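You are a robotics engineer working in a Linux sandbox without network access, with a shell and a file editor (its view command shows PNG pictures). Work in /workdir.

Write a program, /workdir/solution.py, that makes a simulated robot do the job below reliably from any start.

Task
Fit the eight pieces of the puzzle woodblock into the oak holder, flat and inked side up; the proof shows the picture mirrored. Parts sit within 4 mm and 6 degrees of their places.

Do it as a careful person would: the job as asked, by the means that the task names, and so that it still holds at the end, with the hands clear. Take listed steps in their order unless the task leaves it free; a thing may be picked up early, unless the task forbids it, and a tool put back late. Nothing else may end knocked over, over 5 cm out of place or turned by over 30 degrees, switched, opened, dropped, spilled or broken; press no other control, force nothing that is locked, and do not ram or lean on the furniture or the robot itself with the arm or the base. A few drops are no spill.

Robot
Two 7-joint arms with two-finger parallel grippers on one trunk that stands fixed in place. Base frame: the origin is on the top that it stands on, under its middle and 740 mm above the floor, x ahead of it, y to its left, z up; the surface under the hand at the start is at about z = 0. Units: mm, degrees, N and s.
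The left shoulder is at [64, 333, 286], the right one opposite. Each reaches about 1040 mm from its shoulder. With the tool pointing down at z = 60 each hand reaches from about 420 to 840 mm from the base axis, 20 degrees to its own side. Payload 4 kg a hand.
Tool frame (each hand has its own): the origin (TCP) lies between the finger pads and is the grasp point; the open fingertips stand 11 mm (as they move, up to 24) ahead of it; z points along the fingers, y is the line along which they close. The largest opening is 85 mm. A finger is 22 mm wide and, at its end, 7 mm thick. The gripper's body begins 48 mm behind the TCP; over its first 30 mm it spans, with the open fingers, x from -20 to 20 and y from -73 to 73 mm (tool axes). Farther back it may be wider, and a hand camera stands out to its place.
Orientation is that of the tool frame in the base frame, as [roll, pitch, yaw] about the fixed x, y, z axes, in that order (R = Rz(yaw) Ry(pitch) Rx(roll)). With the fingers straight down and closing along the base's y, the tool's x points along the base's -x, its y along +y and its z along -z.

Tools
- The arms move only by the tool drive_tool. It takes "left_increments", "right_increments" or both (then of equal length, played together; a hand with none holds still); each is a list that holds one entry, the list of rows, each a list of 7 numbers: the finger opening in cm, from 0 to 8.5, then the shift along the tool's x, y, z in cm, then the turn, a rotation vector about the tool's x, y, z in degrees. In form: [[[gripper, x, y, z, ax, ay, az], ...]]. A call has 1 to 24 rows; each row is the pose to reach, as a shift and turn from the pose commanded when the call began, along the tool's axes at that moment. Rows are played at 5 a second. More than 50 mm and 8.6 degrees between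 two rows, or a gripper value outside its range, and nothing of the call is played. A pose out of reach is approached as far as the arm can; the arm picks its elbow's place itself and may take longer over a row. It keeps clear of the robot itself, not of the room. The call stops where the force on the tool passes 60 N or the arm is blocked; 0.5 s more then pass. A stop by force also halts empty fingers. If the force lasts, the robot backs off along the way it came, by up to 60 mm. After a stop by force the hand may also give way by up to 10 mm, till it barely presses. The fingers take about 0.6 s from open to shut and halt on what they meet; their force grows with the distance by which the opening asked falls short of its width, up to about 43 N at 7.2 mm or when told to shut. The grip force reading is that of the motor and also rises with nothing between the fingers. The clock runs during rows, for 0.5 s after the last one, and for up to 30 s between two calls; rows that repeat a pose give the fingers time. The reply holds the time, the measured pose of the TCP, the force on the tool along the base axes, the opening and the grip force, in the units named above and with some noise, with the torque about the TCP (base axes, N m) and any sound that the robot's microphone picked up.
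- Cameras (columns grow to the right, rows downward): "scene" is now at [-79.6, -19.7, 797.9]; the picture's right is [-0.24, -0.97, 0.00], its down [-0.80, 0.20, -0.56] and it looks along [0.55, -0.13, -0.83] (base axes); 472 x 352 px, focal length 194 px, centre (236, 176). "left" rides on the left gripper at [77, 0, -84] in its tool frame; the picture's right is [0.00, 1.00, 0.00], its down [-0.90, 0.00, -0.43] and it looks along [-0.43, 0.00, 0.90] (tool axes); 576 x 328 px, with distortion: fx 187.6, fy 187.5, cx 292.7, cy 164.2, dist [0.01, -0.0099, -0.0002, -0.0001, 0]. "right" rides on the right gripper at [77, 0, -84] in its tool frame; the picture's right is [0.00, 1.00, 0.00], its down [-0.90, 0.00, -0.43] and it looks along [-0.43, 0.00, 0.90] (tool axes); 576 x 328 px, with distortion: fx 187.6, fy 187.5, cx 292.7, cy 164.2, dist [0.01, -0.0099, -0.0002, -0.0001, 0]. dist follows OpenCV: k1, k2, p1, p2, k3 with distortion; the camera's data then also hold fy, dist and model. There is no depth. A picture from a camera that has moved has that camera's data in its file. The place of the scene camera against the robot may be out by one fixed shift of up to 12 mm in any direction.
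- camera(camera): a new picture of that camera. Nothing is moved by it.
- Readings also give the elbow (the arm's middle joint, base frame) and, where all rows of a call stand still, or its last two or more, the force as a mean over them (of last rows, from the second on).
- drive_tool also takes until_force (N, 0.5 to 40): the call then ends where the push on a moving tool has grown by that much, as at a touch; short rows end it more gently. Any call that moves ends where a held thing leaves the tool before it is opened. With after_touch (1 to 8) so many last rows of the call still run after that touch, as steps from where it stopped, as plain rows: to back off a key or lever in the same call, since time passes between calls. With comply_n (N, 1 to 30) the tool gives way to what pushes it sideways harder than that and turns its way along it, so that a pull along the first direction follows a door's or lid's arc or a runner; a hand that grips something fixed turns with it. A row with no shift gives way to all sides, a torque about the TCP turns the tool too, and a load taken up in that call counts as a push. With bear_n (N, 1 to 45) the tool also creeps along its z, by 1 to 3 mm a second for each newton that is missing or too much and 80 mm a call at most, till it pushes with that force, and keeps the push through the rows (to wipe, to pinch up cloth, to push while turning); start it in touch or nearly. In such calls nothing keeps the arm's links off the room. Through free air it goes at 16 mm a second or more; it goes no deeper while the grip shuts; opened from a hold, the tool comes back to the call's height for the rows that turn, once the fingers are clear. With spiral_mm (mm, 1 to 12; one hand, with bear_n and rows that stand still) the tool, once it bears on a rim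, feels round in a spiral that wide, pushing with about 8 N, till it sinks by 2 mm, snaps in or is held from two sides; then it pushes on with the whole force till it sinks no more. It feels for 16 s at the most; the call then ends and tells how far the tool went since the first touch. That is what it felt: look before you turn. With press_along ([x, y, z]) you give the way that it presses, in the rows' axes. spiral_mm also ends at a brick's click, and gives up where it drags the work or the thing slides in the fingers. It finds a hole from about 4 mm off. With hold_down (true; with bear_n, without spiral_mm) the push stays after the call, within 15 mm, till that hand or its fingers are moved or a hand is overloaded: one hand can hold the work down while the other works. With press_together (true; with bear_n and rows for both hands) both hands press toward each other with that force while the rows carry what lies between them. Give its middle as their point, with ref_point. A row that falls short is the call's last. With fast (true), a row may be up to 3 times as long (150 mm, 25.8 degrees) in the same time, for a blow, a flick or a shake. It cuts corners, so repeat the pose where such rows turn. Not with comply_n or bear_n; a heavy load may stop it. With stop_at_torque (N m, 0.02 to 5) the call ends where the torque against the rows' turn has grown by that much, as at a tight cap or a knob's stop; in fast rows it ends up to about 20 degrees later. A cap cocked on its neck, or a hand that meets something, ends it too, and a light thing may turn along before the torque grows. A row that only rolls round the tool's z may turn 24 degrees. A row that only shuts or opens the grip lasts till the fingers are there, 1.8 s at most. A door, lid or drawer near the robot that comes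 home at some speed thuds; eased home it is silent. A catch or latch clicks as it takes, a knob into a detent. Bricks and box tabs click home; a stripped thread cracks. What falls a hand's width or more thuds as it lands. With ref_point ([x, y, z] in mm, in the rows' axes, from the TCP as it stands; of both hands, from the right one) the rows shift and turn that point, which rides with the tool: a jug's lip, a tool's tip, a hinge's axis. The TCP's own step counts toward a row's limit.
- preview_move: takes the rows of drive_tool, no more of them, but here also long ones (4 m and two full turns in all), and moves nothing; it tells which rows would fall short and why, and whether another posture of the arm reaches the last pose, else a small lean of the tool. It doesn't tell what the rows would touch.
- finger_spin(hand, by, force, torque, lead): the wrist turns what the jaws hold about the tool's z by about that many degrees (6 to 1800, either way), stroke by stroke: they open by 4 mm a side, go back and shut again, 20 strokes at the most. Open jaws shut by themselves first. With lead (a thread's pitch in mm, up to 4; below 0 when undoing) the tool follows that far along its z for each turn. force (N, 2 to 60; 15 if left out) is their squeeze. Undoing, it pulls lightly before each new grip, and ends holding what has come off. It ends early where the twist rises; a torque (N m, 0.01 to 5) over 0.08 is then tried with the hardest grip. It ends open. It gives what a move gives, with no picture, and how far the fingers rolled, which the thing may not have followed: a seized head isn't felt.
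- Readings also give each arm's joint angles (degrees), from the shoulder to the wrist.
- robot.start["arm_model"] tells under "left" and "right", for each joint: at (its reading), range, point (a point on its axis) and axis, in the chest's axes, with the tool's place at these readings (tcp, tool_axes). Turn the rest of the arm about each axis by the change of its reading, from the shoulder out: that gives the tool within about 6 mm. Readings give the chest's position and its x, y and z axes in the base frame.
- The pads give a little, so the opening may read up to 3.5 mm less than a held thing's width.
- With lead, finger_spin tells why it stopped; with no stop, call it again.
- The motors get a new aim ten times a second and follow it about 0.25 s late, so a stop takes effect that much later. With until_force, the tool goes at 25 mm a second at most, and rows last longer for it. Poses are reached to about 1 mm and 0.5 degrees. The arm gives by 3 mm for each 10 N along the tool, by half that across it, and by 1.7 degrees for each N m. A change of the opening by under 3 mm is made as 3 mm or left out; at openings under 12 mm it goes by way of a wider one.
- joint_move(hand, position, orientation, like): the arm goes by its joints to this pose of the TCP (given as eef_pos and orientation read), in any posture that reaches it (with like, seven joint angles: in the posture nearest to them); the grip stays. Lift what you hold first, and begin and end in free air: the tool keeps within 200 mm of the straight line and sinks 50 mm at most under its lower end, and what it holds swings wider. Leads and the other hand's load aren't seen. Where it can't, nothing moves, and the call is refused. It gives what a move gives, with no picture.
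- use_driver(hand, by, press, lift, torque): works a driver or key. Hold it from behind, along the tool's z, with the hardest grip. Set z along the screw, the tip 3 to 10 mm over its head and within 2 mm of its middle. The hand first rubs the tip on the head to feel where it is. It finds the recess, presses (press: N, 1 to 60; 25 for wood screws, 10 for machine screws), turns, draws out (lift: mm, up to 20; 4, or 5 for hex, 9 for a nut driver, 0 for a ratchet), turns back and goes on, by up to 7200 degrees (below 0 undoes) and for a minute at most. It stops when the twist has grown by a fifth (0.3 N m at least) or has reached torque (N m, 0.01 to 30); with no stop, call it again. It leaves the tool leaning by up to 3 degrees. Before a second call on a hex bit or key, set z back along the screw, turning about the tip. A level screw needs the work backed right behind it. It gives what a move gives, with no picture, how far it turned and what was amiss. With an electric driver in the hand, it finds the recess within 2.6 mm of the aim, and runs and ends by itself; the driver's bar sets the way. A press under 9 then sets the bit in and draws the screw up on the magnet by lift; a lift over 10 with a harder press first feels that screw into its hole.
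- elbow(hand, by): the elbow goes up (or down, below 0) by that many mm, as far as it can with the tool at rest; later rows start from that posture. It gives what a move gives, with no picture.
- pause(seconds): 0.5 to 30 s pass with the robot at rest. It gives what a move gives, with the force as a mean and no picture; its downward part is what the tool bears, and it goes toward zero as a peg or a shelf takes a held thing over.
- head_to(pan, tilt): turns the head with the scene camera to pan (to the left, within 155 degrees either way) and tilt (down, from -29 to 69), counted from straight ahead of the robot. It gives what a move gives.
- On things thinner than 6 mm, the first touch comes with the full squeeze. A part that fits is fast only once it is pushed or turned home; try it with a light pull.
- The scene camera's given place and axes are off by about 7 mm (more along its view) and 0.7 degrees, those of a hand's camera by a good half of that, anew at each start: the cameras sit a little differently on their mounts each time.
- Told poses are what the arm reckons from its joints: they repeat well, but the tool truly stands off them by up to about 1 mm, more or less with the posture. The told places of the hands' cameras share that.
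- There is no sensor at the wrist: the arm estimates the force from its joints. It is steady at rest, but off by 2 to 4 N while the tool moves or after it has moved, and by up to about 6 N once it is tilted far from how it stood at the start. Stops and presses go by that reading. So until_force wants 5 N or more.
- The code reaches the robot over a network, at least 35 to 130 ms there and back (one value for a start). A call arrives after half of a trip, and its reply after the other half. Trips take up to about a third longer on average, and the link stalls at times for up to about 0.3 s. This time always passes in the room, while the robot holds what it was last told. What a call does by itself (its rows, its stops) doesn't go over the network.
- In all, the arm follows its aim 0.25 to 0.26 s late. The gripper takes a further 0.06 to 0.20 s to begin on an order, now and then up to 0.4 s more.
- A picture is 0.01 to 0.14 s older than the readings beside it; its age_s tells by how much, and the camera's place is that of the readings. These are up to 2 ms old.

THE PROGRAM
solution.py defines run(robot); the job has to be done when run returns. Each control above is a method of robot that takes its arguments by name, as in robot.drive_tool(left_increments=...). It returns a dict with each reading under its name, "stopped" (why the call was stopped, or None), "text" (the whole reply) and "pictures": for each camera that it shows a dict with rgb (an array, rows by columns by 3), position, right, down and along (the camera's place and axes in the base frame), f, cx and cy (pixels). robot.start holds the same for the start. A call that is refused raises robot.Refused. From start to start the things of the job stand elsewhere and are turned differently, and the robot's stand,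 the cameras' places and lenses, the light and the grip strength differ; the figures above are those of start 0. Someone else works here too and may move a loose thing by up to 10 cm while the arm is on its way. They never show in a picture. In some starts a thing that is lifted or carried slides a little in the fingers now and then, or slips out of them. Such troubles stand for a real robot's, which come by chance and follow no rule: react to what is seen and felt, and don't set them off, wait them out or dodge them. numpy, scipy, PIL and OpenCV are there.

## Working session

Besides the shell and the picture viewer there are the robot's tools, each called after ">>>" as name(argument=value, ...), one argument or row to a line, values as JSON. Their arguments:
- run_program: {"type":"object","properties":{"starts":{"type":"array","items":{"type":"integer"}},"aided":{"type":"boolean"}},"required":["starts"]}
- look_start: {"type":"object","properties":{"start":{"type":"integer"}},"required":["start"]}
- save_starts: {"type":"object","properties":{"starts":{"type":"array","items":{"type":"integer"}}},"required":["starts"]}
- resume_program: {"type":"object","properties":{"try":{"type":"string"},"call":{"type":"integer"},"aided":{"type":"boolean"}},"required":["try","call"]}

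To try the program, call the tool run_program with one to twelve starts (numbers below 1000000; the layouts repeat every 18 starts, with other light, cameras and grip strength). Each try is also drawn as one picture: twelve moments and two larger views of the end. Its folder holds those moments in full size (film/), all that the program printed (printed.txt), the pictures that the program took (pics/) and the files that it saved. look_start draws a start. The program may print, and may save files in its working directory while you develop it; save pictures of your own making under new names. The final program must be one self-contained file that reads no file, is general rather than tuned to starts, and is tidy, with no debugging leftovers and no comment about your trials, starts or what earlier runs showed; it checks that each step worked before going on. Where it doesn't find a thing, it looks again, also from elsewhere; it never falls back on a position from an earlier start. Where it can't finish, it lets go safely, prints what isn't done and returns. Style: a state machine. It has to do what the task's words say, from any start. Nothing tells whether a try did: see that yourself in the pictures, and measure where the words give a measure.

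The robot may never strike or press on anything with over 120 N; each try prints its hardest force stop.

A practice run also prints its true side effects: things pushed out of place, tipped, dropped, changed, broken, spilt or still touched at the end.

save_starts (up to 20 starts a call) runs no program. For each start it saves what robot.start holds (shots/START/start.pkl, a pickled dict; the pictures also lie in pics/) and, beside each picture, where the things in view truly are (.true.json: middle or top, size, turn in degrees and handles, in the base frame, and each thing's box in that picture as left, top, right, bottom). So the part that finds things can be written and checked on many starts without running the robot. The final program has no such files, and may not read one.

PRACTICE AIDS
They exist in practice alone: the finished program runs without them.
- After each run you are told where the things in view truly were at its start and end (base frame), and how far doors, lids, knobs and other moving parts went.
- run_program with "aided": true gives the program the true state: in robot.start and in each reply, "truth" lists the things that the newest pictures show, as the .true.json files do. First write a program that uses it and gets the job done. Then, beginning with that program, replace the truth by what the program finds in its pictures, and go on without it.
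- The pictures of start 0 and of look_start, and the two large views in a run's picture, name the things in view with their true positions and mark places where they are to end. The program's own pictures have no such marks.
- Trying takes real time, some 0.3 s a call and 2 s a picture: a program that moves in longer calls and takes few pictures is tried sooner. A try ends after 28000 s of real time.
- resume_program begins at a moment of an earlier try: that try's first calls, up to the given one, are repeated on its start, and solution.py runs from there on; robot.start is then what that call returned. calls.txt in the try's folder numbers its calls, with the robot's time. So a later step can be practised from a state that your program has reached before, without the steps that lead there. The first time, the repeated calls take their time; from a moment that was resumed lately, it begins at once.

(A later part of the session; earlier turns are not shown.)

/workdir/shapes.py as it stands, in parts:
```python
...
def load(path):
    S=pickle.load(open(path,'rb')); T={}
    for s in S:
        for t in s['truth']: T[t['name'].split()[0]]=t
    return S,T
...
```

View /workdir/v/a.png

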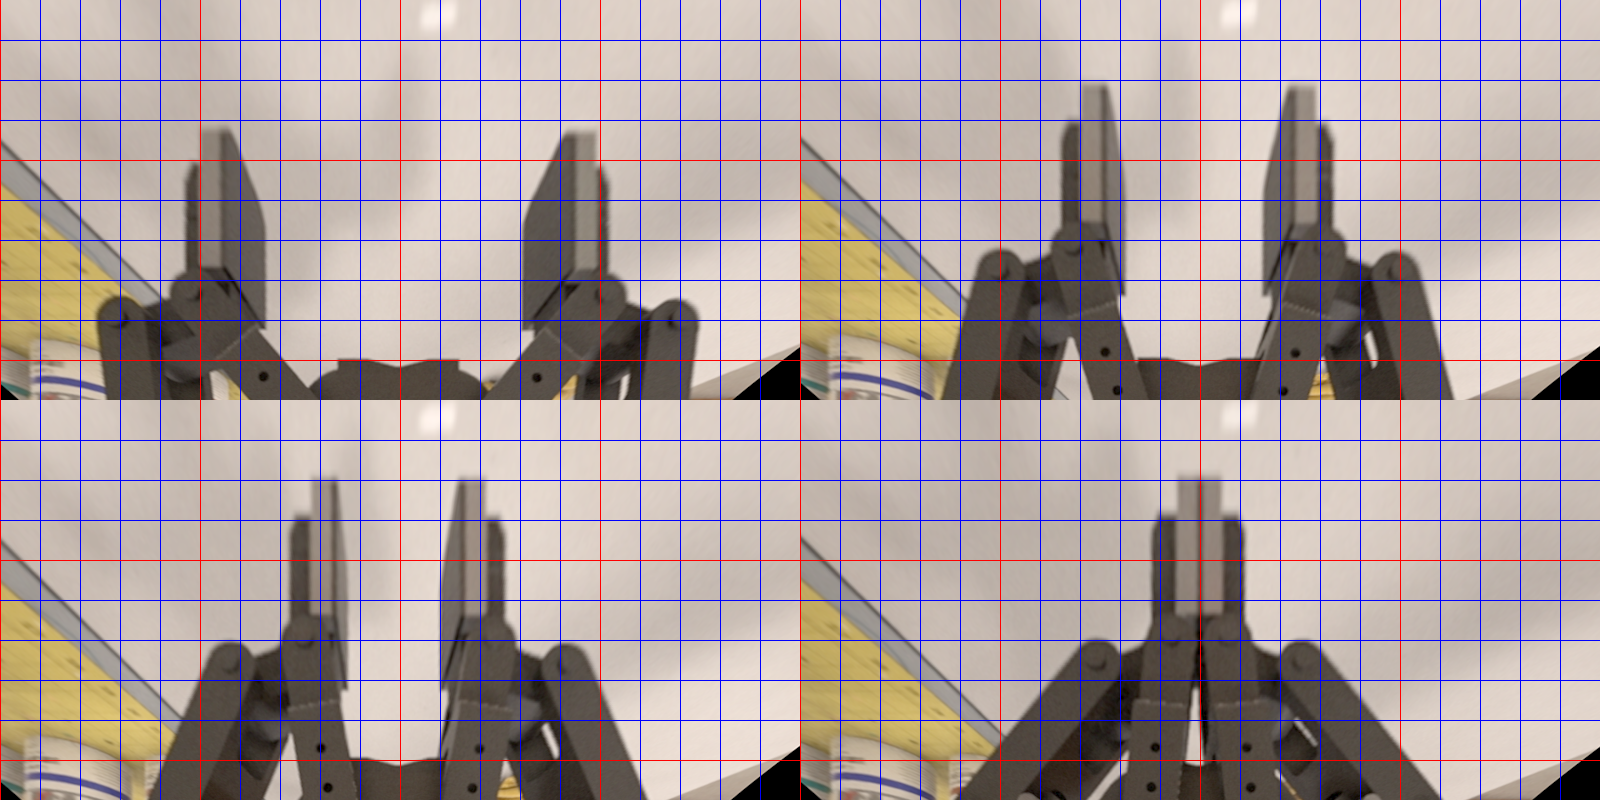

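```bash
cd /workdir; mkdir -p src; cat > src/10_geometry.py <<'E'


# ---------------------------------------------------------------- geometry

def rigid(shift=(0, 0, 0), turn=(0, 0, 0)):
    """A 4x4 pose from a shift (mm) and a rotation vector (degrees)."""
    pose = np.eye(4)
    pose[:3, :3] = cv2.Rodrigues(np.radians(np.array(turn, float)))[0]
    pose[:3, 3] = shift
    return pose


def level(x, y, z, yaw):
    return rigid((x, y, z), (0, 0, yaw))


def inverse(pose):
    return np.linalg.inv(pose)


def carry_points(pose, points):
    return np.asarray(points, float) @ pose[:3, :3].T + pose[:3, 3]


def turn_of(matrix):
    return Rotation.from_matrix(matrix[:3, :3]).as_rotvec(degrees=True)


def yaw_of(pose):
    return math.degrees(math.atan2(pose[1, 0] - pose[0, 1], pose[0, 0] + pose[1, 1]))


def tilt_of(pose):
    return math.degrees(math.acos(min(1.0, pose[2, 2])))


def levelled(pose, height=None):
    return level(pose[0, 3], pose[1, 3], pose[2, 3] if height is None else height, yaw_of(pose))


def raised(pose, by):
    return rigid((0, 0, by)) @ pose


def wrap(angle):
    return (angle + 180) % 360 - 180


def solid(points, z=0.0):
    return np.column_stack([points, np.full(len(points), z)])


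def rectangle(width, height):
    return np.array([(-1, -1), (1, -1), (1, 1), (-1, 1)]) * (width / 2, height / 2)


def resample(polygon, step):
    ring = np.vstack([polygon, polygon[:1]])
    along = np.r_[0, np.cumsum(np.linalg.norm(np.diff(ring, axis=0), axis=1))]
    at = np.linspace(0, along[-1], int(along[-1] / step), endpoint=False)
    return np.column_stack([np.interp(at, along, ring[:, 0]), np.interp(at, along, ring[:, 1])])


class Shape:
    """A flat-topped thing. Its frame lies in the middle of its top face, with z up."""

    GRID, REACH = 0.25, 125

    def __init__(self, colour, outline, thickness, hole=None):
        moments = cv2.moments(np.float32(outline))
        self.colour, self.thickness, self.hollow = colour, thickness, hole is not None
        self.home = np.array([moments["m10"], moments["m01"]]) / moments["m00"]
        self.outline = np.array(outline, float) - self.home
        self.radius = np.linalg.norm(self.outline, axis=1).max()
        rings = [(self.outline, thickness)]
        if self.hollow:
            rings.append((hole[::-1] - self.home, RIM_Z - FLOOR_Z))

        points, normals, walls, smooth = [], [], [], []
        for ring, wall in rings:
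            samples = resample(ring, 2.5 if self.hollow else 1.5)
            before, after = samples - np.roll(samples, 1, 0), np.roll(samples, -1, 0) - samples
            tangent = (before + after) / np.linalg.norm(before + after, axis=1)[:, None]
            points.append(samples)
            normals.append(np.column_stack([tangent[:, 1], -tangent[:, 0]]))
            walls.append(np.full(len(samples), float(wall)))
            smooth.append((np.roll(tangent, 1, 0) * np.roll(tangent, -1, 0)).sum(1) > 0.9)
        self.points, self.normals = solid(np.vstack(points)), solid(np.vstack(normals))
        self.walls, self.smooth = np.concatenate(walls), np.concatenate(smooth)

        size = int(2 * self.REACH / self.GRID) + 1
        filled = np.zeros((size, size), np.uint8)
        cv2.fillPoly(filled, [np.int32(np.round((ring + self.REACH) / self.GRID * 16)) for ring, _ in rings],
                     255, cv2.LINE_8, 4)
        outside = cv2.distanceTransform(255 - filled, cv2.DIST_L2, cv2.DIST_MASK_PRECISE)
        within = cv2.distanceTransform(filled, cv2.DIST_L2, cv2.DIST_MASK_PRECISE)
        self.field = (outside - np.maximum(within - 1, 0)) * self.GRID
        self.area = np.count_nonzero(filled) * self.GRID ** 2
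        grid = np.mgrid[-110:110:4, -110:110:4].reshape(2, -1).T
        self.interior = solid(grid[self.distance(grid) < -4])
        self.stencils = None

    def distance(self, points):
        """Signed distance of points (own frame, seen from above) from the outline; negative inside."""
        flat = np.asarray(points, float)[..., :2]
        near = np.clip(flat, -self.REACH, self.REACH)
        cells = (near + self.REACH) / self.GRID
        found = ndimage.map_coordinates(self.field, [cells[..., 1], cells[..., 0]], order=1, mode="nearest")
        return found + np.linalg.norm(flat - near, axis=-1)

    def templates(self):
        """(yaw, stencil) pairs: positive on the shape, negative in a band round it."""
        if self.stencils is None:
            half = math.ceil((self.radius + 8) / MATCH_STEP)
            axis = np.arange(-half, half + 1) * MATCH_STEP
            grid = solid(np.stack(np.meshgrid(axis, axis), -1).reshape(-1, 2))
            self.stencils = []
            for yaw in range(0, 180 if self.hollow else 360, 5 if self.hollow else 10):
                distance = self.distance(carry_points(level(0, 0, 0, -yaw), grid)).reshape(len(axis), -1)
                on, off = distance < 0, (distance > 0) & (distance < 8)
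                self.stencils.append((yaw, np.float32(on / on.sum() - off / off.sum()) / 2))
        return self.stencils


class Body:
    """A shape at a pose in the base frame."""

    def __init__(self, shape, pose):
        self.shape, self.pose = shape, pose

    @property
    def place(self):
        return self.pose[:3, 3]

    def distance(self, points):
        return self.shape.distance(carry_points(inverse(self.pose), points))

    def top_at(self, points):
        """Height of the top face's plane over or under these points."""
        normal = self.pose[:3, 2]
        return self.place[2] - (np.asarray(points)[..., :2] - self.place[:2]) @ normal[:2] / normal[2]

    def rim(self):
        return carry_points(self.pose, self.shape.points)


def tip_ahead(opening):
    """How far the fingertips stand ahead of the TCP at this opening."""
    return float(np.interp(opening, (0, 25, 35, 45, 55, 65, 75, 85), (24, 23.9, 23.1, 21.8, 19.9, 17.5, 14.6, 11)))
E
cat > src/20_vision.py <<'E'


# ------------------------------------------------------------------ vision

class Lens:
    """What is learnt about one camera: its colour cast and how it sits on its mount."""

    def __init__(self, rgb):
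        pixels = cv2.resize(rgb, None, fx=0.25, fy=0.25, interpolation=cv2.INTER_AREA).reshape(-1, 3) + 1.0
        pixels = pixels[(pixels.min(1) > 50) & (pixels.max(1) < 250)]
        tints, cast = np.log(pixels[:, [0, 2]] / pixels[:, 1:2]), np.zeros(2)
        for width in (0.12, 0.08, 0.05, 0.04, 0.04):
            weight = np.exp(-((tints - cast) ** 2).sum(1) / (2 * width ** 2))
            cast = weight @ tints / (weight.sum() + 1e-9)
        self.white = np.float32(np.exp([cast[0], 0, cast[1]]))
        self.pose = np.eye(4)
        self.calibrated = False


class View:
    """One picture with its camera. `pose` is this picture's own small deviation from the told place."""

    def __init__(self, picture, lens, tool=None, opening=85.0):
        self.lens, self.tool, self.opening, self.pose = lens, tool, opening, np.eye(4)
        self.rgb = np.float32(picture["rgb"]) / lens.white
        self.hsv = cv2.cvtColor(cv2.GaussianBlur(self.rgb, (0, 0), 0.6) / 255, cv2.COLOR_RGB2HSV)
        self.told = rigid(picture["position"])
        axes = np.column_stack([picture["right"], picture["down"], picture["along"]])
        self.told[:3, :3] = Rotation.from_matrix(axes).as_matrix()
        self.focal = np.array([picture["f"], picture.get("fy", picture["f"])], float)
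        self.centre = np.array([picture["cx"], picture["cy"]], float)
        self.warp = np.array(picture.get("dist", np.zeros(5)), float)
        self.masks = {}

    def camera(self):
        return self.told @ self.lens.pose @ self.pose

    def bend(self, flat):
        k1, k2, p1, p2, k3 = self.warp
        x, y = flat[..., 0], flat[..., 1]
        r2 = x * x + y * y
        gain = 1 + r2 * (k1 + r2 * (k2 + r2 * k3))
        return np.stack([x * gain + 2 * p1 * x * y + p2 * (r2 + 2 * x * x),
                         y * gain + p1 * (r2 + 2 * y * y) + 2 * p2 * x * y], -1)

    def project(self, points):
        """Pixels of points in the base frame; what lies far out of view lands outside the picture."""
        local = carry_points(inverse(self.camera()), points)
        flat = local[..., :2] / np.maximum(local[..., 2:], 1e-3)
        spread = np.maximum(np.linalg.norm(flat, axis=-1, keepdims=True) / 2, 1)
        return self.bend(flat / spread) * self.focal + self.centre

    def ground(self, pixel, height):
        """Where a pixel's ray meets a level plane, or None."""
        bent = (np.array(pixel, float) - self.centre) / self.focal
        flat = bent.copy()
        for _ in range(4):
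            flat += bent - self.bend(flat)
        camera = self.camera()
        ray = camera[:3, :3] @ (*flat, 1)
        return camera[:3, 3] + ray * (height - camera[2, 3]) / ray[2] if ray[2] < -0.1 else None

    def mask(self, colour):
        if colour not in self.masks:
            hue, spread, dullest, purest, darkest = COLOURS[colour]
            h, s, v = np.moveaxis(self.hsv, -1, 0)
            self.masks[colour] = np.float32((np.abs(wrap(h - hue)) < spread) & (s > dullest) & (s < purest)
                                            & (v > darkest))
        return self.masks[colour]

    def clear(self, covers=()):
        """1 where the picture shows neither the gripper nor one of the covering bodies."""
        hidden = np.zeros(self.rgb.shape[:2], np.uint8)
        shapes = [carry_points(body.pose, solid(body.shape.outline, -depth))
                  for body in covers for depth in np.linspace(0, body.shape.thickness, 7)]
        if self.tool is not None:
            half, tip = self.opening / 2, tip_ahead(self.opening)
            inner = 0.73 * half
            finger = np.array([(half, tip - 2), (half + 7, tip - 2), (half + 7, tip - 11), (half + 12, tip - 11),
                               (half + 12, tip - 37), (half + 31, tip - 42), (half + 35, tip - 50), (85, -70),
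                               (0, -70), (0, -48), (min(inner, 22), -48), (inner, tip - 53), (inner, tip - 25)])
            for side in (1, -1):
                shapes.append(carry_points(self.tool, np.column_stack(
                    [np.full(len(finger), 11), side * finger[:, 0], finger[:, 1]])))
        for shape in shapes:
            cv2.fillPoly(hidden, [np.int32(np.round(self.project(shape)))], 1)
        margin = 7 if self.lens.calibrated else 21
        return np.float32(1 - cv2.dilate(hidden, cv2.getStructuringElement(cv2.MORPH_ELLIPSE, (margin, margin))))

    def evidence(self, colour):
        """+1 where this colour shows, -1 where another does, 0 where the gripper is in the way."""
        return (2 * self.mask(colour) - 1) * self.clear()

    def overhead(self, image, middle, half, height, step):
        """An image of this view, redrawn on a level square: rows along y, columns along x."""
        axis = np.arange(-math.ceil(half / step), math.ceil(half / step) + 1) * step
        x, y = np.meshgrid(middle[0] + axis, middle[1] + axis)
        return sample(image, self.project(np.stack([x, y, np.full_like(x, height)], -1)))


def sample(image, pixels):
    """Bilinear samples at an array (rows, columns, 2) of pixels; 0 outside the image."""
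    return cv2.remap(image, np.float32(pixels), None, cv2.INTER_LINEAR, borderValue=0)


class Edges:
    """Where a body's outline truly runs in a view, measured across the outline as it is now posed.

    With a reach (px) the edge is the step in the colour mask; without, it is taken from the
    blend of the colours on its two sides, to a fraction of a pixel.
    """

    def __init__(self, view, body, clear, reach=0):
        self.view, self.body, shape = view, body, body.shape
        pixels = view.project(body.rim())
        tangents = np.cross((0, 0, 1), shape.normals)
        along = view.project(carry_points(body.pose, shape.points + 0.2 * tangents)) - pixels
        spacing = np.linalg.norm(along, axis=1) + 1e-9
        across = np.column_stack([-along[:, 1], along[:, 0]]) / spacing[:, None]
        feet = view.project(carry_points(body.pose, shape.points - np.outer(shape.walls, (0, 0, 1))))
        wall = ((feet - pixels) * across).sum(1)

        def profile(image, offsets):
            return sample(image, pixels[:, None] + offsets[None, :, None] * across[:, None])

        visible = profile(clear, np.array([-3.0, 0, 3])).min(1) > 0.99
        if reach:
            offsets = np.arange(-reach - 3.0, reach + 3.1, 0.5)
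            step = ndimage.correlate1d(profile(view.mask(shape.colour), offsets), [1] * 6 + [0] + [-1] * 6, axis=1) / 6
            step = (step * (1 - 0.3 * np.abs(offsets) / reach) * (profile(clear, offsets) > 0.99))[:, 6:-6]
            shift, weight = offsets[6:-6][step.argmax(1)], np.float32(step.max(1) > 0.4)
            self.usable = visible
        else:
            colours = profile(view.rgb, np.arange(-2.75, 2.8, 0.5))
            inner, outer = colours[:, :2].mean(1), colours[:, -2:].mean(1)
            shade = outer / (np.linalg.norm(outer, axis=1, keepdims=True) + 1e-6)
            axis = inner - outer - 0.7 * ((inner - outer) * shade).sum(1, keepdims=True) * shade
            axis /= np.linalg.norm(axis, axis=1, keepdims=True) + 1e-6
            contrast = ((inner - outer) * axis).sum(1) + 1e-6
            share = ((colours - outer[:, None]) * axis[:, None]).sum(2) / contrast[:, None]
            shift = np.clip(share[:, 2:-2], -0.15, 1.15).sum(1) * 0.5 - 2
            ragged = np.abs(np.diff(np.clip(share, -0.1, 1.1), axis=1)).sum(1) - 1
            coloured = profile(view.mask(shape.colour), np.array([-3.0, -2.0])).mean(1) > 0.5
            self.usable = visible & shape.smooth
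            weight = (coloured & (ragged < 0.9)) * np.clip((contrast - 8) / 25, 0, 1)
            weight = weight * np.where((wall > 0.3) & (wall < 3.5), 0.3, 1)
        self.across, self.found = across, pixels + shift[:, None] * across
        self.shift, self.weight = shift, weight * self.usable * np.sqrt(np.minimum(spacing * 4, 1))

    def support(self):
        """Share of the outline in view that an edge in the picture bears out."""
        return float(((self.weight > 0.02) * np.exp(-(self.shift / 0.9) ** 2)).sum() / max(self.usable.sum(), 20))

    def equations(self):
        """Misfits (px) with their derivatives by the body's pose and by the camera's."""
        rim, camera = self.body.rim(), self.view.camera()
        misfit = ((self.view.project(rim) - self.found) * self.across).sum(1)
        local = carry_points(inverse(camera), rim)
        depth = np.maximum(local[:, 2:], 1)
        slope = np.column_stack([self.across, -(self.across * local[:, :2] / depth).sum(1)])
        slope *= self.view.focal[0] / depth
        pull = slope @ camera[:3, :3].T
        return (misfit, np.hstack([pull, np.radians(np.cross(rim - self.body.place, pull))]),
                -np.hstack([slope, np.radians(np.cross(local, slope))]))


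def adjust(pairs, doubts, reaches, covers=()):
    """Fits poses to the pictures by their edges; returns the last Edges of each pair.

    pairs: (view, body) to measure. doubts: for each body, lens or view that may change, the standard
    deviations of its present pose (3 shifts, 3 turns). reaches: the search widths of the rounds.
    """
    slot = {item: slice(6 * i, 6 * i + 6) for i, item in enumerate(doubts)}
    stiffness = 1 / np.concatenate([np.array(doubt, float) for doubt in doubts.values()]) ** 2
    moved = np.zeros(len(stiffness))
    clear = [view.clear([c for c in covers if c is not body and c.place[2] > body.place[2] + 4])
             for view, body in pairs]
    for reach in reaches:
        measured = [Edges(view, body, free, reach) for (view, body), free in zip(pairs, clear)]
        noise = 0.5 + 0.4 * reach
        for _ in range(3):
            normal, gradient = np.diag(stiffness), stiffness * moved
            for edges in measured:
                misfit, by_body, by_camera = edges.equations()
                jacobian = np.zeros((len(misfit), len(moved)))
                for item, part in ((edges.body, by_body), (edges.view, by_camera), (edges.view.lens, by_camera)):
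                    if item in slot:
                        jacobian[:, slot[item]] = part
                weight = (edges.weight / noise) ** 2 / (1 + (misfit / (0.7 * noise)) ** 2)
                normal += jacobian.T @ (jacobian * weight[:, None])
                gradient += jacobian.T @ (misfit * weight)
            change = -np.linalg.solve(normal, gradient)
            moved += change
            for item, part in slot.items():
                shift, turn = change[part][:3], change[part][3:]
                if isinstance(item, Body):
                    item.pose = rigid(item.place + shift, turn) @ rigid(-item.place) @ item.pose
                else:
                    item.pose = item.pose @ rigid(shift, turn)
    return [Edges(view, body, free) for (view, body), free in zip(pairs, clear)]


def matches(view, shape, middle, half, height, count):
    """The best (score, pose) of a level shape within a square, with clearly different yaws."""
    image = view.overhead(view.evidence(shape.colour), middle, half + shape.radius + 12, height, MATCH_STEP)
    found = []
    for yaw, stencil in shape.templates():
        scores = cv2.matchTemplate(image, stencil, cv2.TM_CCORR)
        _, score, _, cell = cv2.minMaxLoc(scores)
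        shift = (np.array(cell) - (len(scores) - 1) / 2) * MATCH_STEP
        found.append((score, yaw, level(*(middle[:2] + shift), height, yaw)))
    best = []
    for score, yaw, pose in sorted(found, key=lambda entry: -entry[0]):
        if score > 0.25 and all(abs(wrap(yaw - yaw_of(other))) > 25 for _, other in best):
            best.append((score, pose))
    return [entry for entry in best[:count] if entry[0] > best[0][0] - 0.2]


def best_fit(view, shape, guesses, doubt, reaches, covers=()):
    """Fits the shape from each guessed pose; returns (merit, body) of the best, merit from 0 to 1."""
    best = (0.0, None)
    for guess in guesses:
        body = Body(shape, guess)
        edges, = adjust([(view, body)], {body: doubt}, reaches, covers)
        inside = view.project(carry_points(body.pose, shape.interior))[None]
        shown = sample(view.clear([c for c in covers if c.place[2] > body.place[2] + 4]), inside) > 0.99
        filled = (sample(view.mask(shape.colour), inside) * shown).sum() / max(shown.sum(), 1)
        seen = edges.usable.sum() / shape.smooth.sum()
        merit = edges.support() * min(1.0, filled / 0.75) * min(1.0, seen / (0.2 if shape.hollow else 0.4))
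        if merit > best[0]:
            best = (merit, body)
    return best


def blobs(view, shape, height):
    """Places of the patches of a shape's colour that are about its size."""
    count, _, stats, middles = cv2.connectedComponentsWithStats(np.uint8(view.mask(shape.colour)))
    places = []
    for i in range(1, count):
        corners = [view.ground(middles[i] + step, height) for step in ((0, 0), (1, 0), (0, 1))]
        if stats[i, cv2.CC_STAT_AREA] >= 12 and all(corner is not None for corner in corners):
            pixel = np.linalg.norm(np.cross(corners[1] - corners[0], corners[2] - corners[0]))
            if 0.2 < stats[i, cv2.CC_STAT_AREA] * pixel / shape.area < 3:
                places.append(corners[0])
    return places
E
cat > src/00_head_dev.py <<'E'
import math, pickle
import cv2
import numpy as np
from scipy import ndimage
from scipy.spatial.transform import Rotation
FLOOR_Z, RIM_Z = 14.0, 23.0
MATCH_STEP=2.5
COLOURS = {
    "yellow": (52, 10, 0.45, 1.01, 0.3),
    "orange": (20, 7, 0.62, 1.01, 0.35),
    "red": (2, 11, 0.47, 1.01, 0.2),
    "pink": (342, 14, 0.2, 0.47, 0.35),
    "purple": (270, 22, 0.25, 1.01, 0.15),
    "blue": (225, 14, 0.38, 1.01, 0.15),
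    "teal": (181, 15, 0.35, 1.01, 0.2),
    "green": (122, 25, 0.25, 1.01, 0.15),
    "oak": (33, 6, 0.46, 0.85, 0.25),
    "wood": (33, 14, 0.15, 0.46, 0.3),
}
E
cat src/00_head_dev.py src/10_geometry.py src/20_vision.py > core.py
cat > shapes2.py <<'E'
from core import *
import sys
from scipy.ndimage import gaussian_filter1d as gf
A=pickle.load(open(sys.argv[1],'rb')); _,corr=pickle.load(open('shapes.pkl','rb'))
NAMES=list(A)
def tool(r,h):
    T=rigid(r[h+'_eef_pos']); T[:3,:3]=Rotation.from_euler('xyz',r[h+'_orientation'],degrees=True).as_matrix(); return T
SH={n:Shape(n,A[n],18) for n in NAMES}; HS=Shape('oak',rectangle(216,166),14,rectangle(181,131))
groups=[]
for ri,(path,st) in enumerate((('runs/004_start3/shots.pkl',3),('runs/005_start0/shots.pkl',0))):
    S=pickle.load(open(path,'rb')); T={t['name'].split()[0]:t for s in S for t in s['truth']}
    st=pickle.load(open(f'shots/{st}/start.pkl','rb'))
    for h in ('left','right'):
        L=Lens(st['pictures'][h]['rgb']); L.pose=rigid(corr[ri,h][:3],corr[ri,h][3:]); L.calibrated=True
        B={}; pairs=[]
        for s in S:
            n=s['tag']
            if s['hand']!=h or n=='proof' or (n in T and T[n]['tilt']): continue
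            v=View(s['pic'],L,tool(s['read'],h))
            if n not in B:
                t=T['oak' if n=='holder' else n]; P=level(*t['centre'][:2],t['foot_top_z'][1],t['yaw'])
                B[n]=Body(HS,P) if n=='holder' else Body(SH[n],P@rigid((*(SH[n].home-(A[n].max(0)+A[n].min(0))/2),0)))
            pairs.append((v,B[n]))
        groups.append((L,B,pairs))
for it in range(4):
    acc={n:[] for n in NAMES}
    for L,B,pairs in groups:
        for n,b in B.items():
            if n!='holder':
                b.pose=b.pose@rigid((*(SH[n].home-b.shape.home),0)); b.shape=SH[n]
        for v,_ in pairs: v.pose=np.eye(4)
        d={L:[4]*3+[.5]*3}; d.update({b:[5,5,.01,.01,.01,5] for b in B.values()}); d.update({v:[.1,.1,.05,.04,.04,.04] for v,_ in pairs})
        E=adjust(pairs,d,[3,0,0,0] if it==0 else [0,0,0])
        if it==3: print(np.round(L.pose[:3,3],2),np.round(turn_of(L.pose),2),np.round([e.support() for e in E],2),np.round(np.std([v.pose[:3,3] for v,_ in pairs],0),2))
        for e in E:
            sh=e.body.shape
            if sh.hollow: 
                if it==3:
                    k=np.abs(sh.points[:,:2]/[95,70]).max(1)<1; print('   holder bias in/out px',[round(float(np.median(e.shift[m&(e.weight>.5)])),2) for m in (k,~k) if (m&(e.weight>.5)).any()],end='')
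                continue
            px=e.view.project(e.body.rim()); sc=((e.view.project(carry_points(e.body.pose,sh.points+.1*sh.normals))-px)*e.across).sum(1)*10
            acc[sh.colour].append((e.shift/sc,(e.weight*sc)**2/(1+(e.shift/.5)**2)))
    for n in NAMES:
        e=np.array([a[0] for a in acc[n]]); w=np.array([a[1] for a in acc[n]]); sh=SH[n]
        up=gf((e*w).sum(0),.8,mode='wrap')/(gf(w.sum(0),.8,mode='wrap')+.3)
        # carry the update over to the dense outline
        D=A[n]-sh.home; j=np.linalg.norm(D[:,None]-sh.points[None,:,:2],axis=2); k=np.exp(-j**2/2/.8**2)
        A[n]=A[n]+k@(up[:,None]*sh.normals[:,:2])/k.sum(1)[:,None]
        if n in('green','red','purple'):
            t=np.roll(A[n],-6,0)-A[n]; u=A[n]-np.roll(A[n],6,0); straight=(t*u).sum(1)/np.linalg.norm(t,axis=1)/np.linalg.norm(u,axis=1)>.9
            straight=ndimage.minimum_filter1d(straight,7,mode='wrap'); s2=gf(A[n],3,axis=0,mode='wrap'); s2=2*s2-gf(s2,3,axis=0,mode='wrap'); A[n][straight]=s2[straight]
        if it==3: print('\n',n,np.round(np.ptp(A[n],axis=0),2),'rms',np.sqrt((w*e*e).sum()/w.sum()).round(3),'view bias',np.round((e*w).sum(1)/w.sum(1),2),end='')
        SH[n]=Shape(n,A[n],18)
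pickle.dump(A,open(sys.argv[2],'wb'))
E
export OMP_NUM_THREADS=1; time python3 shapes2.py assembly0.pkl assembly1.pkl
```

```text
[-4.63  4.15 -2.15] [-0.3   0.64 -0.79] [0.95 0.98 0.98 0.95 0.95 0.98 0.99 0.99 0.99 1.   0.99 0.98 0.99 0.99
 0.99 0.98 0.99 0.99 0.99 0.99 0.99 0.98 0.98 0.98 0.97 0.96] [0.05 0.07 0.02]
   holder bias in/out px [-0.06]   holder bias in/out px [0.04, 0.05]   holder bias in/out px [-0.05, -0.02]   holder bias in/out px [-0.05]   holder bias in/out px [0.05, -0.1]   holder bias in/out px [0.02, 0.01][-1.22  2.87  3.56] [-0.15  0.24 -0.77] [0.94 0.97 0.98 0.94 0.97 0.97 0.96 0.97 0.95 0.98 0.98 0.98 0.99 0.99
 0.98 0.96 0.98 0.98 0.8  0.99 0.99] [0.06 0.06 0.02]
   holder bias in/out px [-0.09]   holder bias in/out px [0.02, -0.04]   holder bias in/out px [-0.04, -0.05]   holder bias in/out px [-0.07]   holder bias in/out px [-0.07, -0.01]   holder bias in/out px [-0.05, 0.02][ 2.83 -1.1  -5.62] [-0.06  0.33 -0.15] [0.87 0.88 0.93 0.94 0.96 0.96 0.99 0.98 0.99 0.96 0.99 0.99 0.99 0.99
 0.99 0.97 0.98 0.99 0.99 0.98 0.96 0.98 0.98 0.98 0.96 0.97] [0.06 0.06 0.01]
   holder bias in/out px [0.15, 0.01]   holder bias in/out px [0.15, -0.02]   holder bias in/out px [0.14, 0.01]   holder bias in/out px [0.14, 0.07]   holder bias in/out px [0.06, 0.08]   holder bias in/out px [0.1, -0.0][ 1.72 -0.58  5.01] [-0.35  0.13 -0.93] [0.93 0.97 0.97 0.92 0.98 0.97 0.98 0.97 0.96 0.97 0.93 0.99 0.99 0.98
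 0.99 0.99 0.98 0.98 0.98 0.98 0.99 0.96 0.92 0.95 0.94] [0.07 0.09 0.02]
   holder bias in/out px [-0.06]   holder bias in/out px [0.02, -0.07]   holder bias in/out px [-0.03, -0.04]   holder bias in/out px [-0.1]   holder bias in/out px [-0.05, -0.03]   holder bias in/out px [-0.04, -0.0]
 yellow [83.32 46.74] rms 0.051 view bias [ 0.01  0.03  0.01 -0.01 -0.03 -0.02  0.   -0.01  0.   -0.05]
 pink [101.68  52.84] rms 0.094 view bias [ 0.07  0.01 -0.03  0.02  0.01 -0.05  0.09  0.01  0.01]
 red [90.01 40.06] rms 0.065 view bias [ 0.03 -0.02  0.03  0.01 -0.04 -0.    0.04  0.03  0.02  0.03]
 blue [114.64  32.95] rms 0.08 view bias [ 0.04  0.04 -0.   -0.02  0.01]
 teal [179.34  32.33] rms 0.058 view bias [-0.01  0.01 -0.    0.02  0.   -0.   -0.01  0.02  0.02 -0.01]
 green [92.23 44.79] rms 0.09 view bias [ 0.    0.01  0.02  0.04 -0.05  0.02 -0.    0.03 -0.02 -0.06]
 purple [85.13 34.26] rms 0.062 view bias [ 0.01  0.01  0.04 -0.    0.02  0.   -0.01  0.04  0.01  0.02]
 orange [49.14 45.11] rms 0.067 view bias [ 0.01  0.03  0.01  0.    0.01  0.03 -0.01 -0.01 -0.04 -0.05]
real	0m4.115s
user	0m3.711s
sys	0m0.616s
```

```bash
cd /workdir; ls; ls src runs; cat src/00_head_dev.py; cat src/10_geometry.py
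```

```text
assemble.py
assembly0.pkl
assembly1.pkl
colours.py
core.py
holder.py
lib0.py
pics
runs
shapes.pkl
shapes.py
shapes2.py
sheet.py
shots
solution.py
src
start0
truths.py
v
vis0.py
runs:
002_start1
003_start3
004_start3
005_start0
006_start3
007_start3

src:
00_head_dev.py
10_geometry.py
20_vision.py
import math, pickle
import cv2
import numpy as np
from scipy import ndimage
from scipy.spatial.transform import Rotation
FLOOR_Z, RIM_Z = 14.0, 23.0
MATCH_STEP=2.5
COLOURS = {
    "yellow": (52, 10, 0.45, 1.01, 0.3),
    "orange": (20, 7, 0.62, 1.01, 0.35),
    "red": (2, 11, 0.47, 1.01, 0.2),
    "pink": (342, 14, 0.2, 0.47, 0.35),
    "purple": (270, 22, 0.25, 1.01, 0.15),
    "blue": (225, 14, 0.38, 1.01, 0.15),
    "teal": (181, 15, 0.35, 1.01, 0.2),
    "green": (122, 25, 0.25, 1.01, 0.15),
    "oak": (33, 6, 0.46, 0.85, 0.25),
    "wood": (33, 14, 0.15, 0.46, 0.3),
}


# ---------------------------------------------------------------- geometry

def rigid(shift=(0, 0, 0), turn=(0, 0, 0)):
    """A 4x4 pose from a shift (mm) and a rotation vector (degrees)."""
    pose = np.eye(4)
    pose[:3, :3] = cv2.Rodrigues(np.radians(np.array(turn, float)))[0]
    pose[:3, 3] = shift
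    return pose


def level(x, y, z, yaw):
    return rigid((x, y, z), (0, 0, yaw))


def inverse(pose):
    return np.linalg.inv(pose)


def carry_points(pose, points):
    return np.asarray(points, float) @ pose[:3, :3].T + pose[:3, 3]


def turn_of(matrix):
    return Rotation.from_matrix(matrix[:3, :3]).as_rotvec(degrees=True)


def yaw_of(pose):
    return math.degrees(math.atan2(pose[1, 0] - pose[0, 1], pose[0, 0] + pose[1, 1]))


def tilt_of(pose):
    return math.degrees(math.acos(min(1.0, pose[2, 2])))


def levelled(pose, height=None):
    return level(pose[0, 3], pose[1, 3], pose[2, 3] if height is None else height, yaw_of(pose))


def raised(pose, by):
    return rigid((0, 0, by)) @ pose


def wrap(angle):
    return (angle + 180) % 360 - 180


def solid(points, z=0.0):
    return np.column_stack([points, np.full(len(points), z)])


def rectangle(width, height):
    return np.array([(-1, -1), (1, -1), (1, 1), (-1, 1)]) * (width / 2, height / 2)


def resample(polygon, step):
    ring = np.vstack([polygon, polygon[:1]])
    along = np.r_[0, np.cumsum(np.linalg.norm(np.diff(ring, axis=0), axis=1))]
    at = np.linspace(0, along[-1], int(along[-1] / step), endpoint=False)
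    return np.column_stack([np.interp(at, along, ring[:, 0]), np.interp(at, along, ring[:, 1])])


class Shape:
    """A flat-topped thing. Its frame lies in the middle of its top face, with z up."""

    GRID, REACH = 0.25, 125

    def __init__(self, colour, outline, thickness, hole=None):
        moments = cv2.moments(np.float32(outline))
        self.colour, self.thickness, self.hollow = colour, thickness, hole is not None
        self.home = np.array([moments["m10"], moments["m01"]]) / moments["m00"]
        self.outline = np.array(outline, float) - self.home
        self.radius = np.linalg.norm(self.outline, axis=1).max()
        rings = [(self.outline, thickness)]
        if self.hollow:
            rings.append((hole[::-1] - self.home, RIM_Z - FLOOR_Z))

        points, normals, walls, smooth = [], [], [], []
        for ring, wall in rings:
            samples = resample(ring, 2.5 if self.hollow else 1.5)
            before, after = samples - np.roll(samples, 1, 0), np.roll(samples, -1, 0) - samples
            tangent = (before + after) / np.linalg.norm(before + after, axis=1)[:, None]
            points.append(samples)
            normals.append(np.column_stack([tangent[:, 1], -tangent[:, 0]]))
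            walls.append(np.full(len(samples), float(wall)))
            smooth.append((np.roll(tangent, 1, 0) * np.roll(tangent, -1, 0)).sum(1) > 0.9)
        self.points, self.normals = solid(np.vstack(points)), solid(np.vstack(normals))
        self.walls, self.smooth = np.concatenate(walls), np.concatenate(smooth)

        size = int(2 * self.REACH / self.GRID) + 1
        filled = np.zeros((size, size), np.uint8)
        cv2.fillPoly(filled, [np.int32(np.round((ring + self.REACH) / self.GRID * 16)) for ring, _ in rings],
                     255, cv2.LINE_8, 4)
        outside = cv2.distanceTransform(255 - filled, cv2.DIST_L2, cv2.DIST_MASK_PRECISE)
        within = cv2.distanceTransform(filled, cv2.DIST_L2, cv2.DIST_MASK_PRECISE)
        self.field = (outside - np.maximum(within - 1, 0)) * self.GRID
        self.area = np.count_nonzero(filled) * self.GRID ** 2
        grid = np.mgrid[-110:110:4, -110:110:4].reshape(2, -1).T
        self.interior = solid(grid[self.distance(grid) < -4])
        self.stencils = None

    def distance(self, points):
        """Signed distance of points (own frame, seen from above) from the outline; negative inside."""
        flat = np.asarray(points, float)[..., :2]
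        near = np.clip(flat, -self.REACH, self.REACH)
        cells = (near + self.REACH) / self.GRID
        found = ndimage.map_coordinates(self.field, [cells[..., 1], cells[..., 0]], order=1, mode="nearest")
        return found + np.linalg.norm(flat - near, axis=-1)

    def templates(self):
        """(yaw, stencil) pairs: positive on the shape, negative in a band round it."""
        if self.stencils is None:
            half = math.ceil((self.radius + 8) / MATCH_STEP)
            axis = np.arange(-half, half + 1) * MATCH_STEP
            grid = solid(np.stack(np.meshgrid(axis, axis), -1).reshape(-1, 2))
            self.stencils = []
            for yaw in range(0, 180 if self.hollow else 360, 5 if self.hollow else 10):
                distance = self.distance(carry_points(level(0, 0, 0, -yaw), grid)).reshape(len(axis), -1)
                on, off = distance < 0, (distance > 0) & (distance < 8)
                self.stencils.append((yaw, np.float32(on / on.sum() - off / off.sum()) / 2))
        return self.stencils


class Body:
    """A shape at a pose in the base frame."""

    def __init__(self, shape, pose):
        self.shape, self.pose = shape, pose

    @property
    def place(self):
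        return self.pose[:3, 3]

    def distance(self, points):
        return self.shape.distance(carry_points(inverse(self.pose), points))

    def top_at(self, points):
        """Height of the top face's plane over or under these points."""
        normal = self.pose[:3, 2]
        return self.place[2] - (np.asarray(points)[..., :2] - self.place[:2]) @ normal[:2] / normal[2]

    def rim(self):
        return carry_points(self.pose, self.shape.points)


def tip_ahead(opening):
    """How far the fingertips stand ahead of the TCP at this opening."""
    return float(np.interp(opening, (0, 25, 35, 45, 55, 65, 75, 85), (24, 23.9, 23.1, 21.8, 19.9, 17.5, 14.6, 11)))
```

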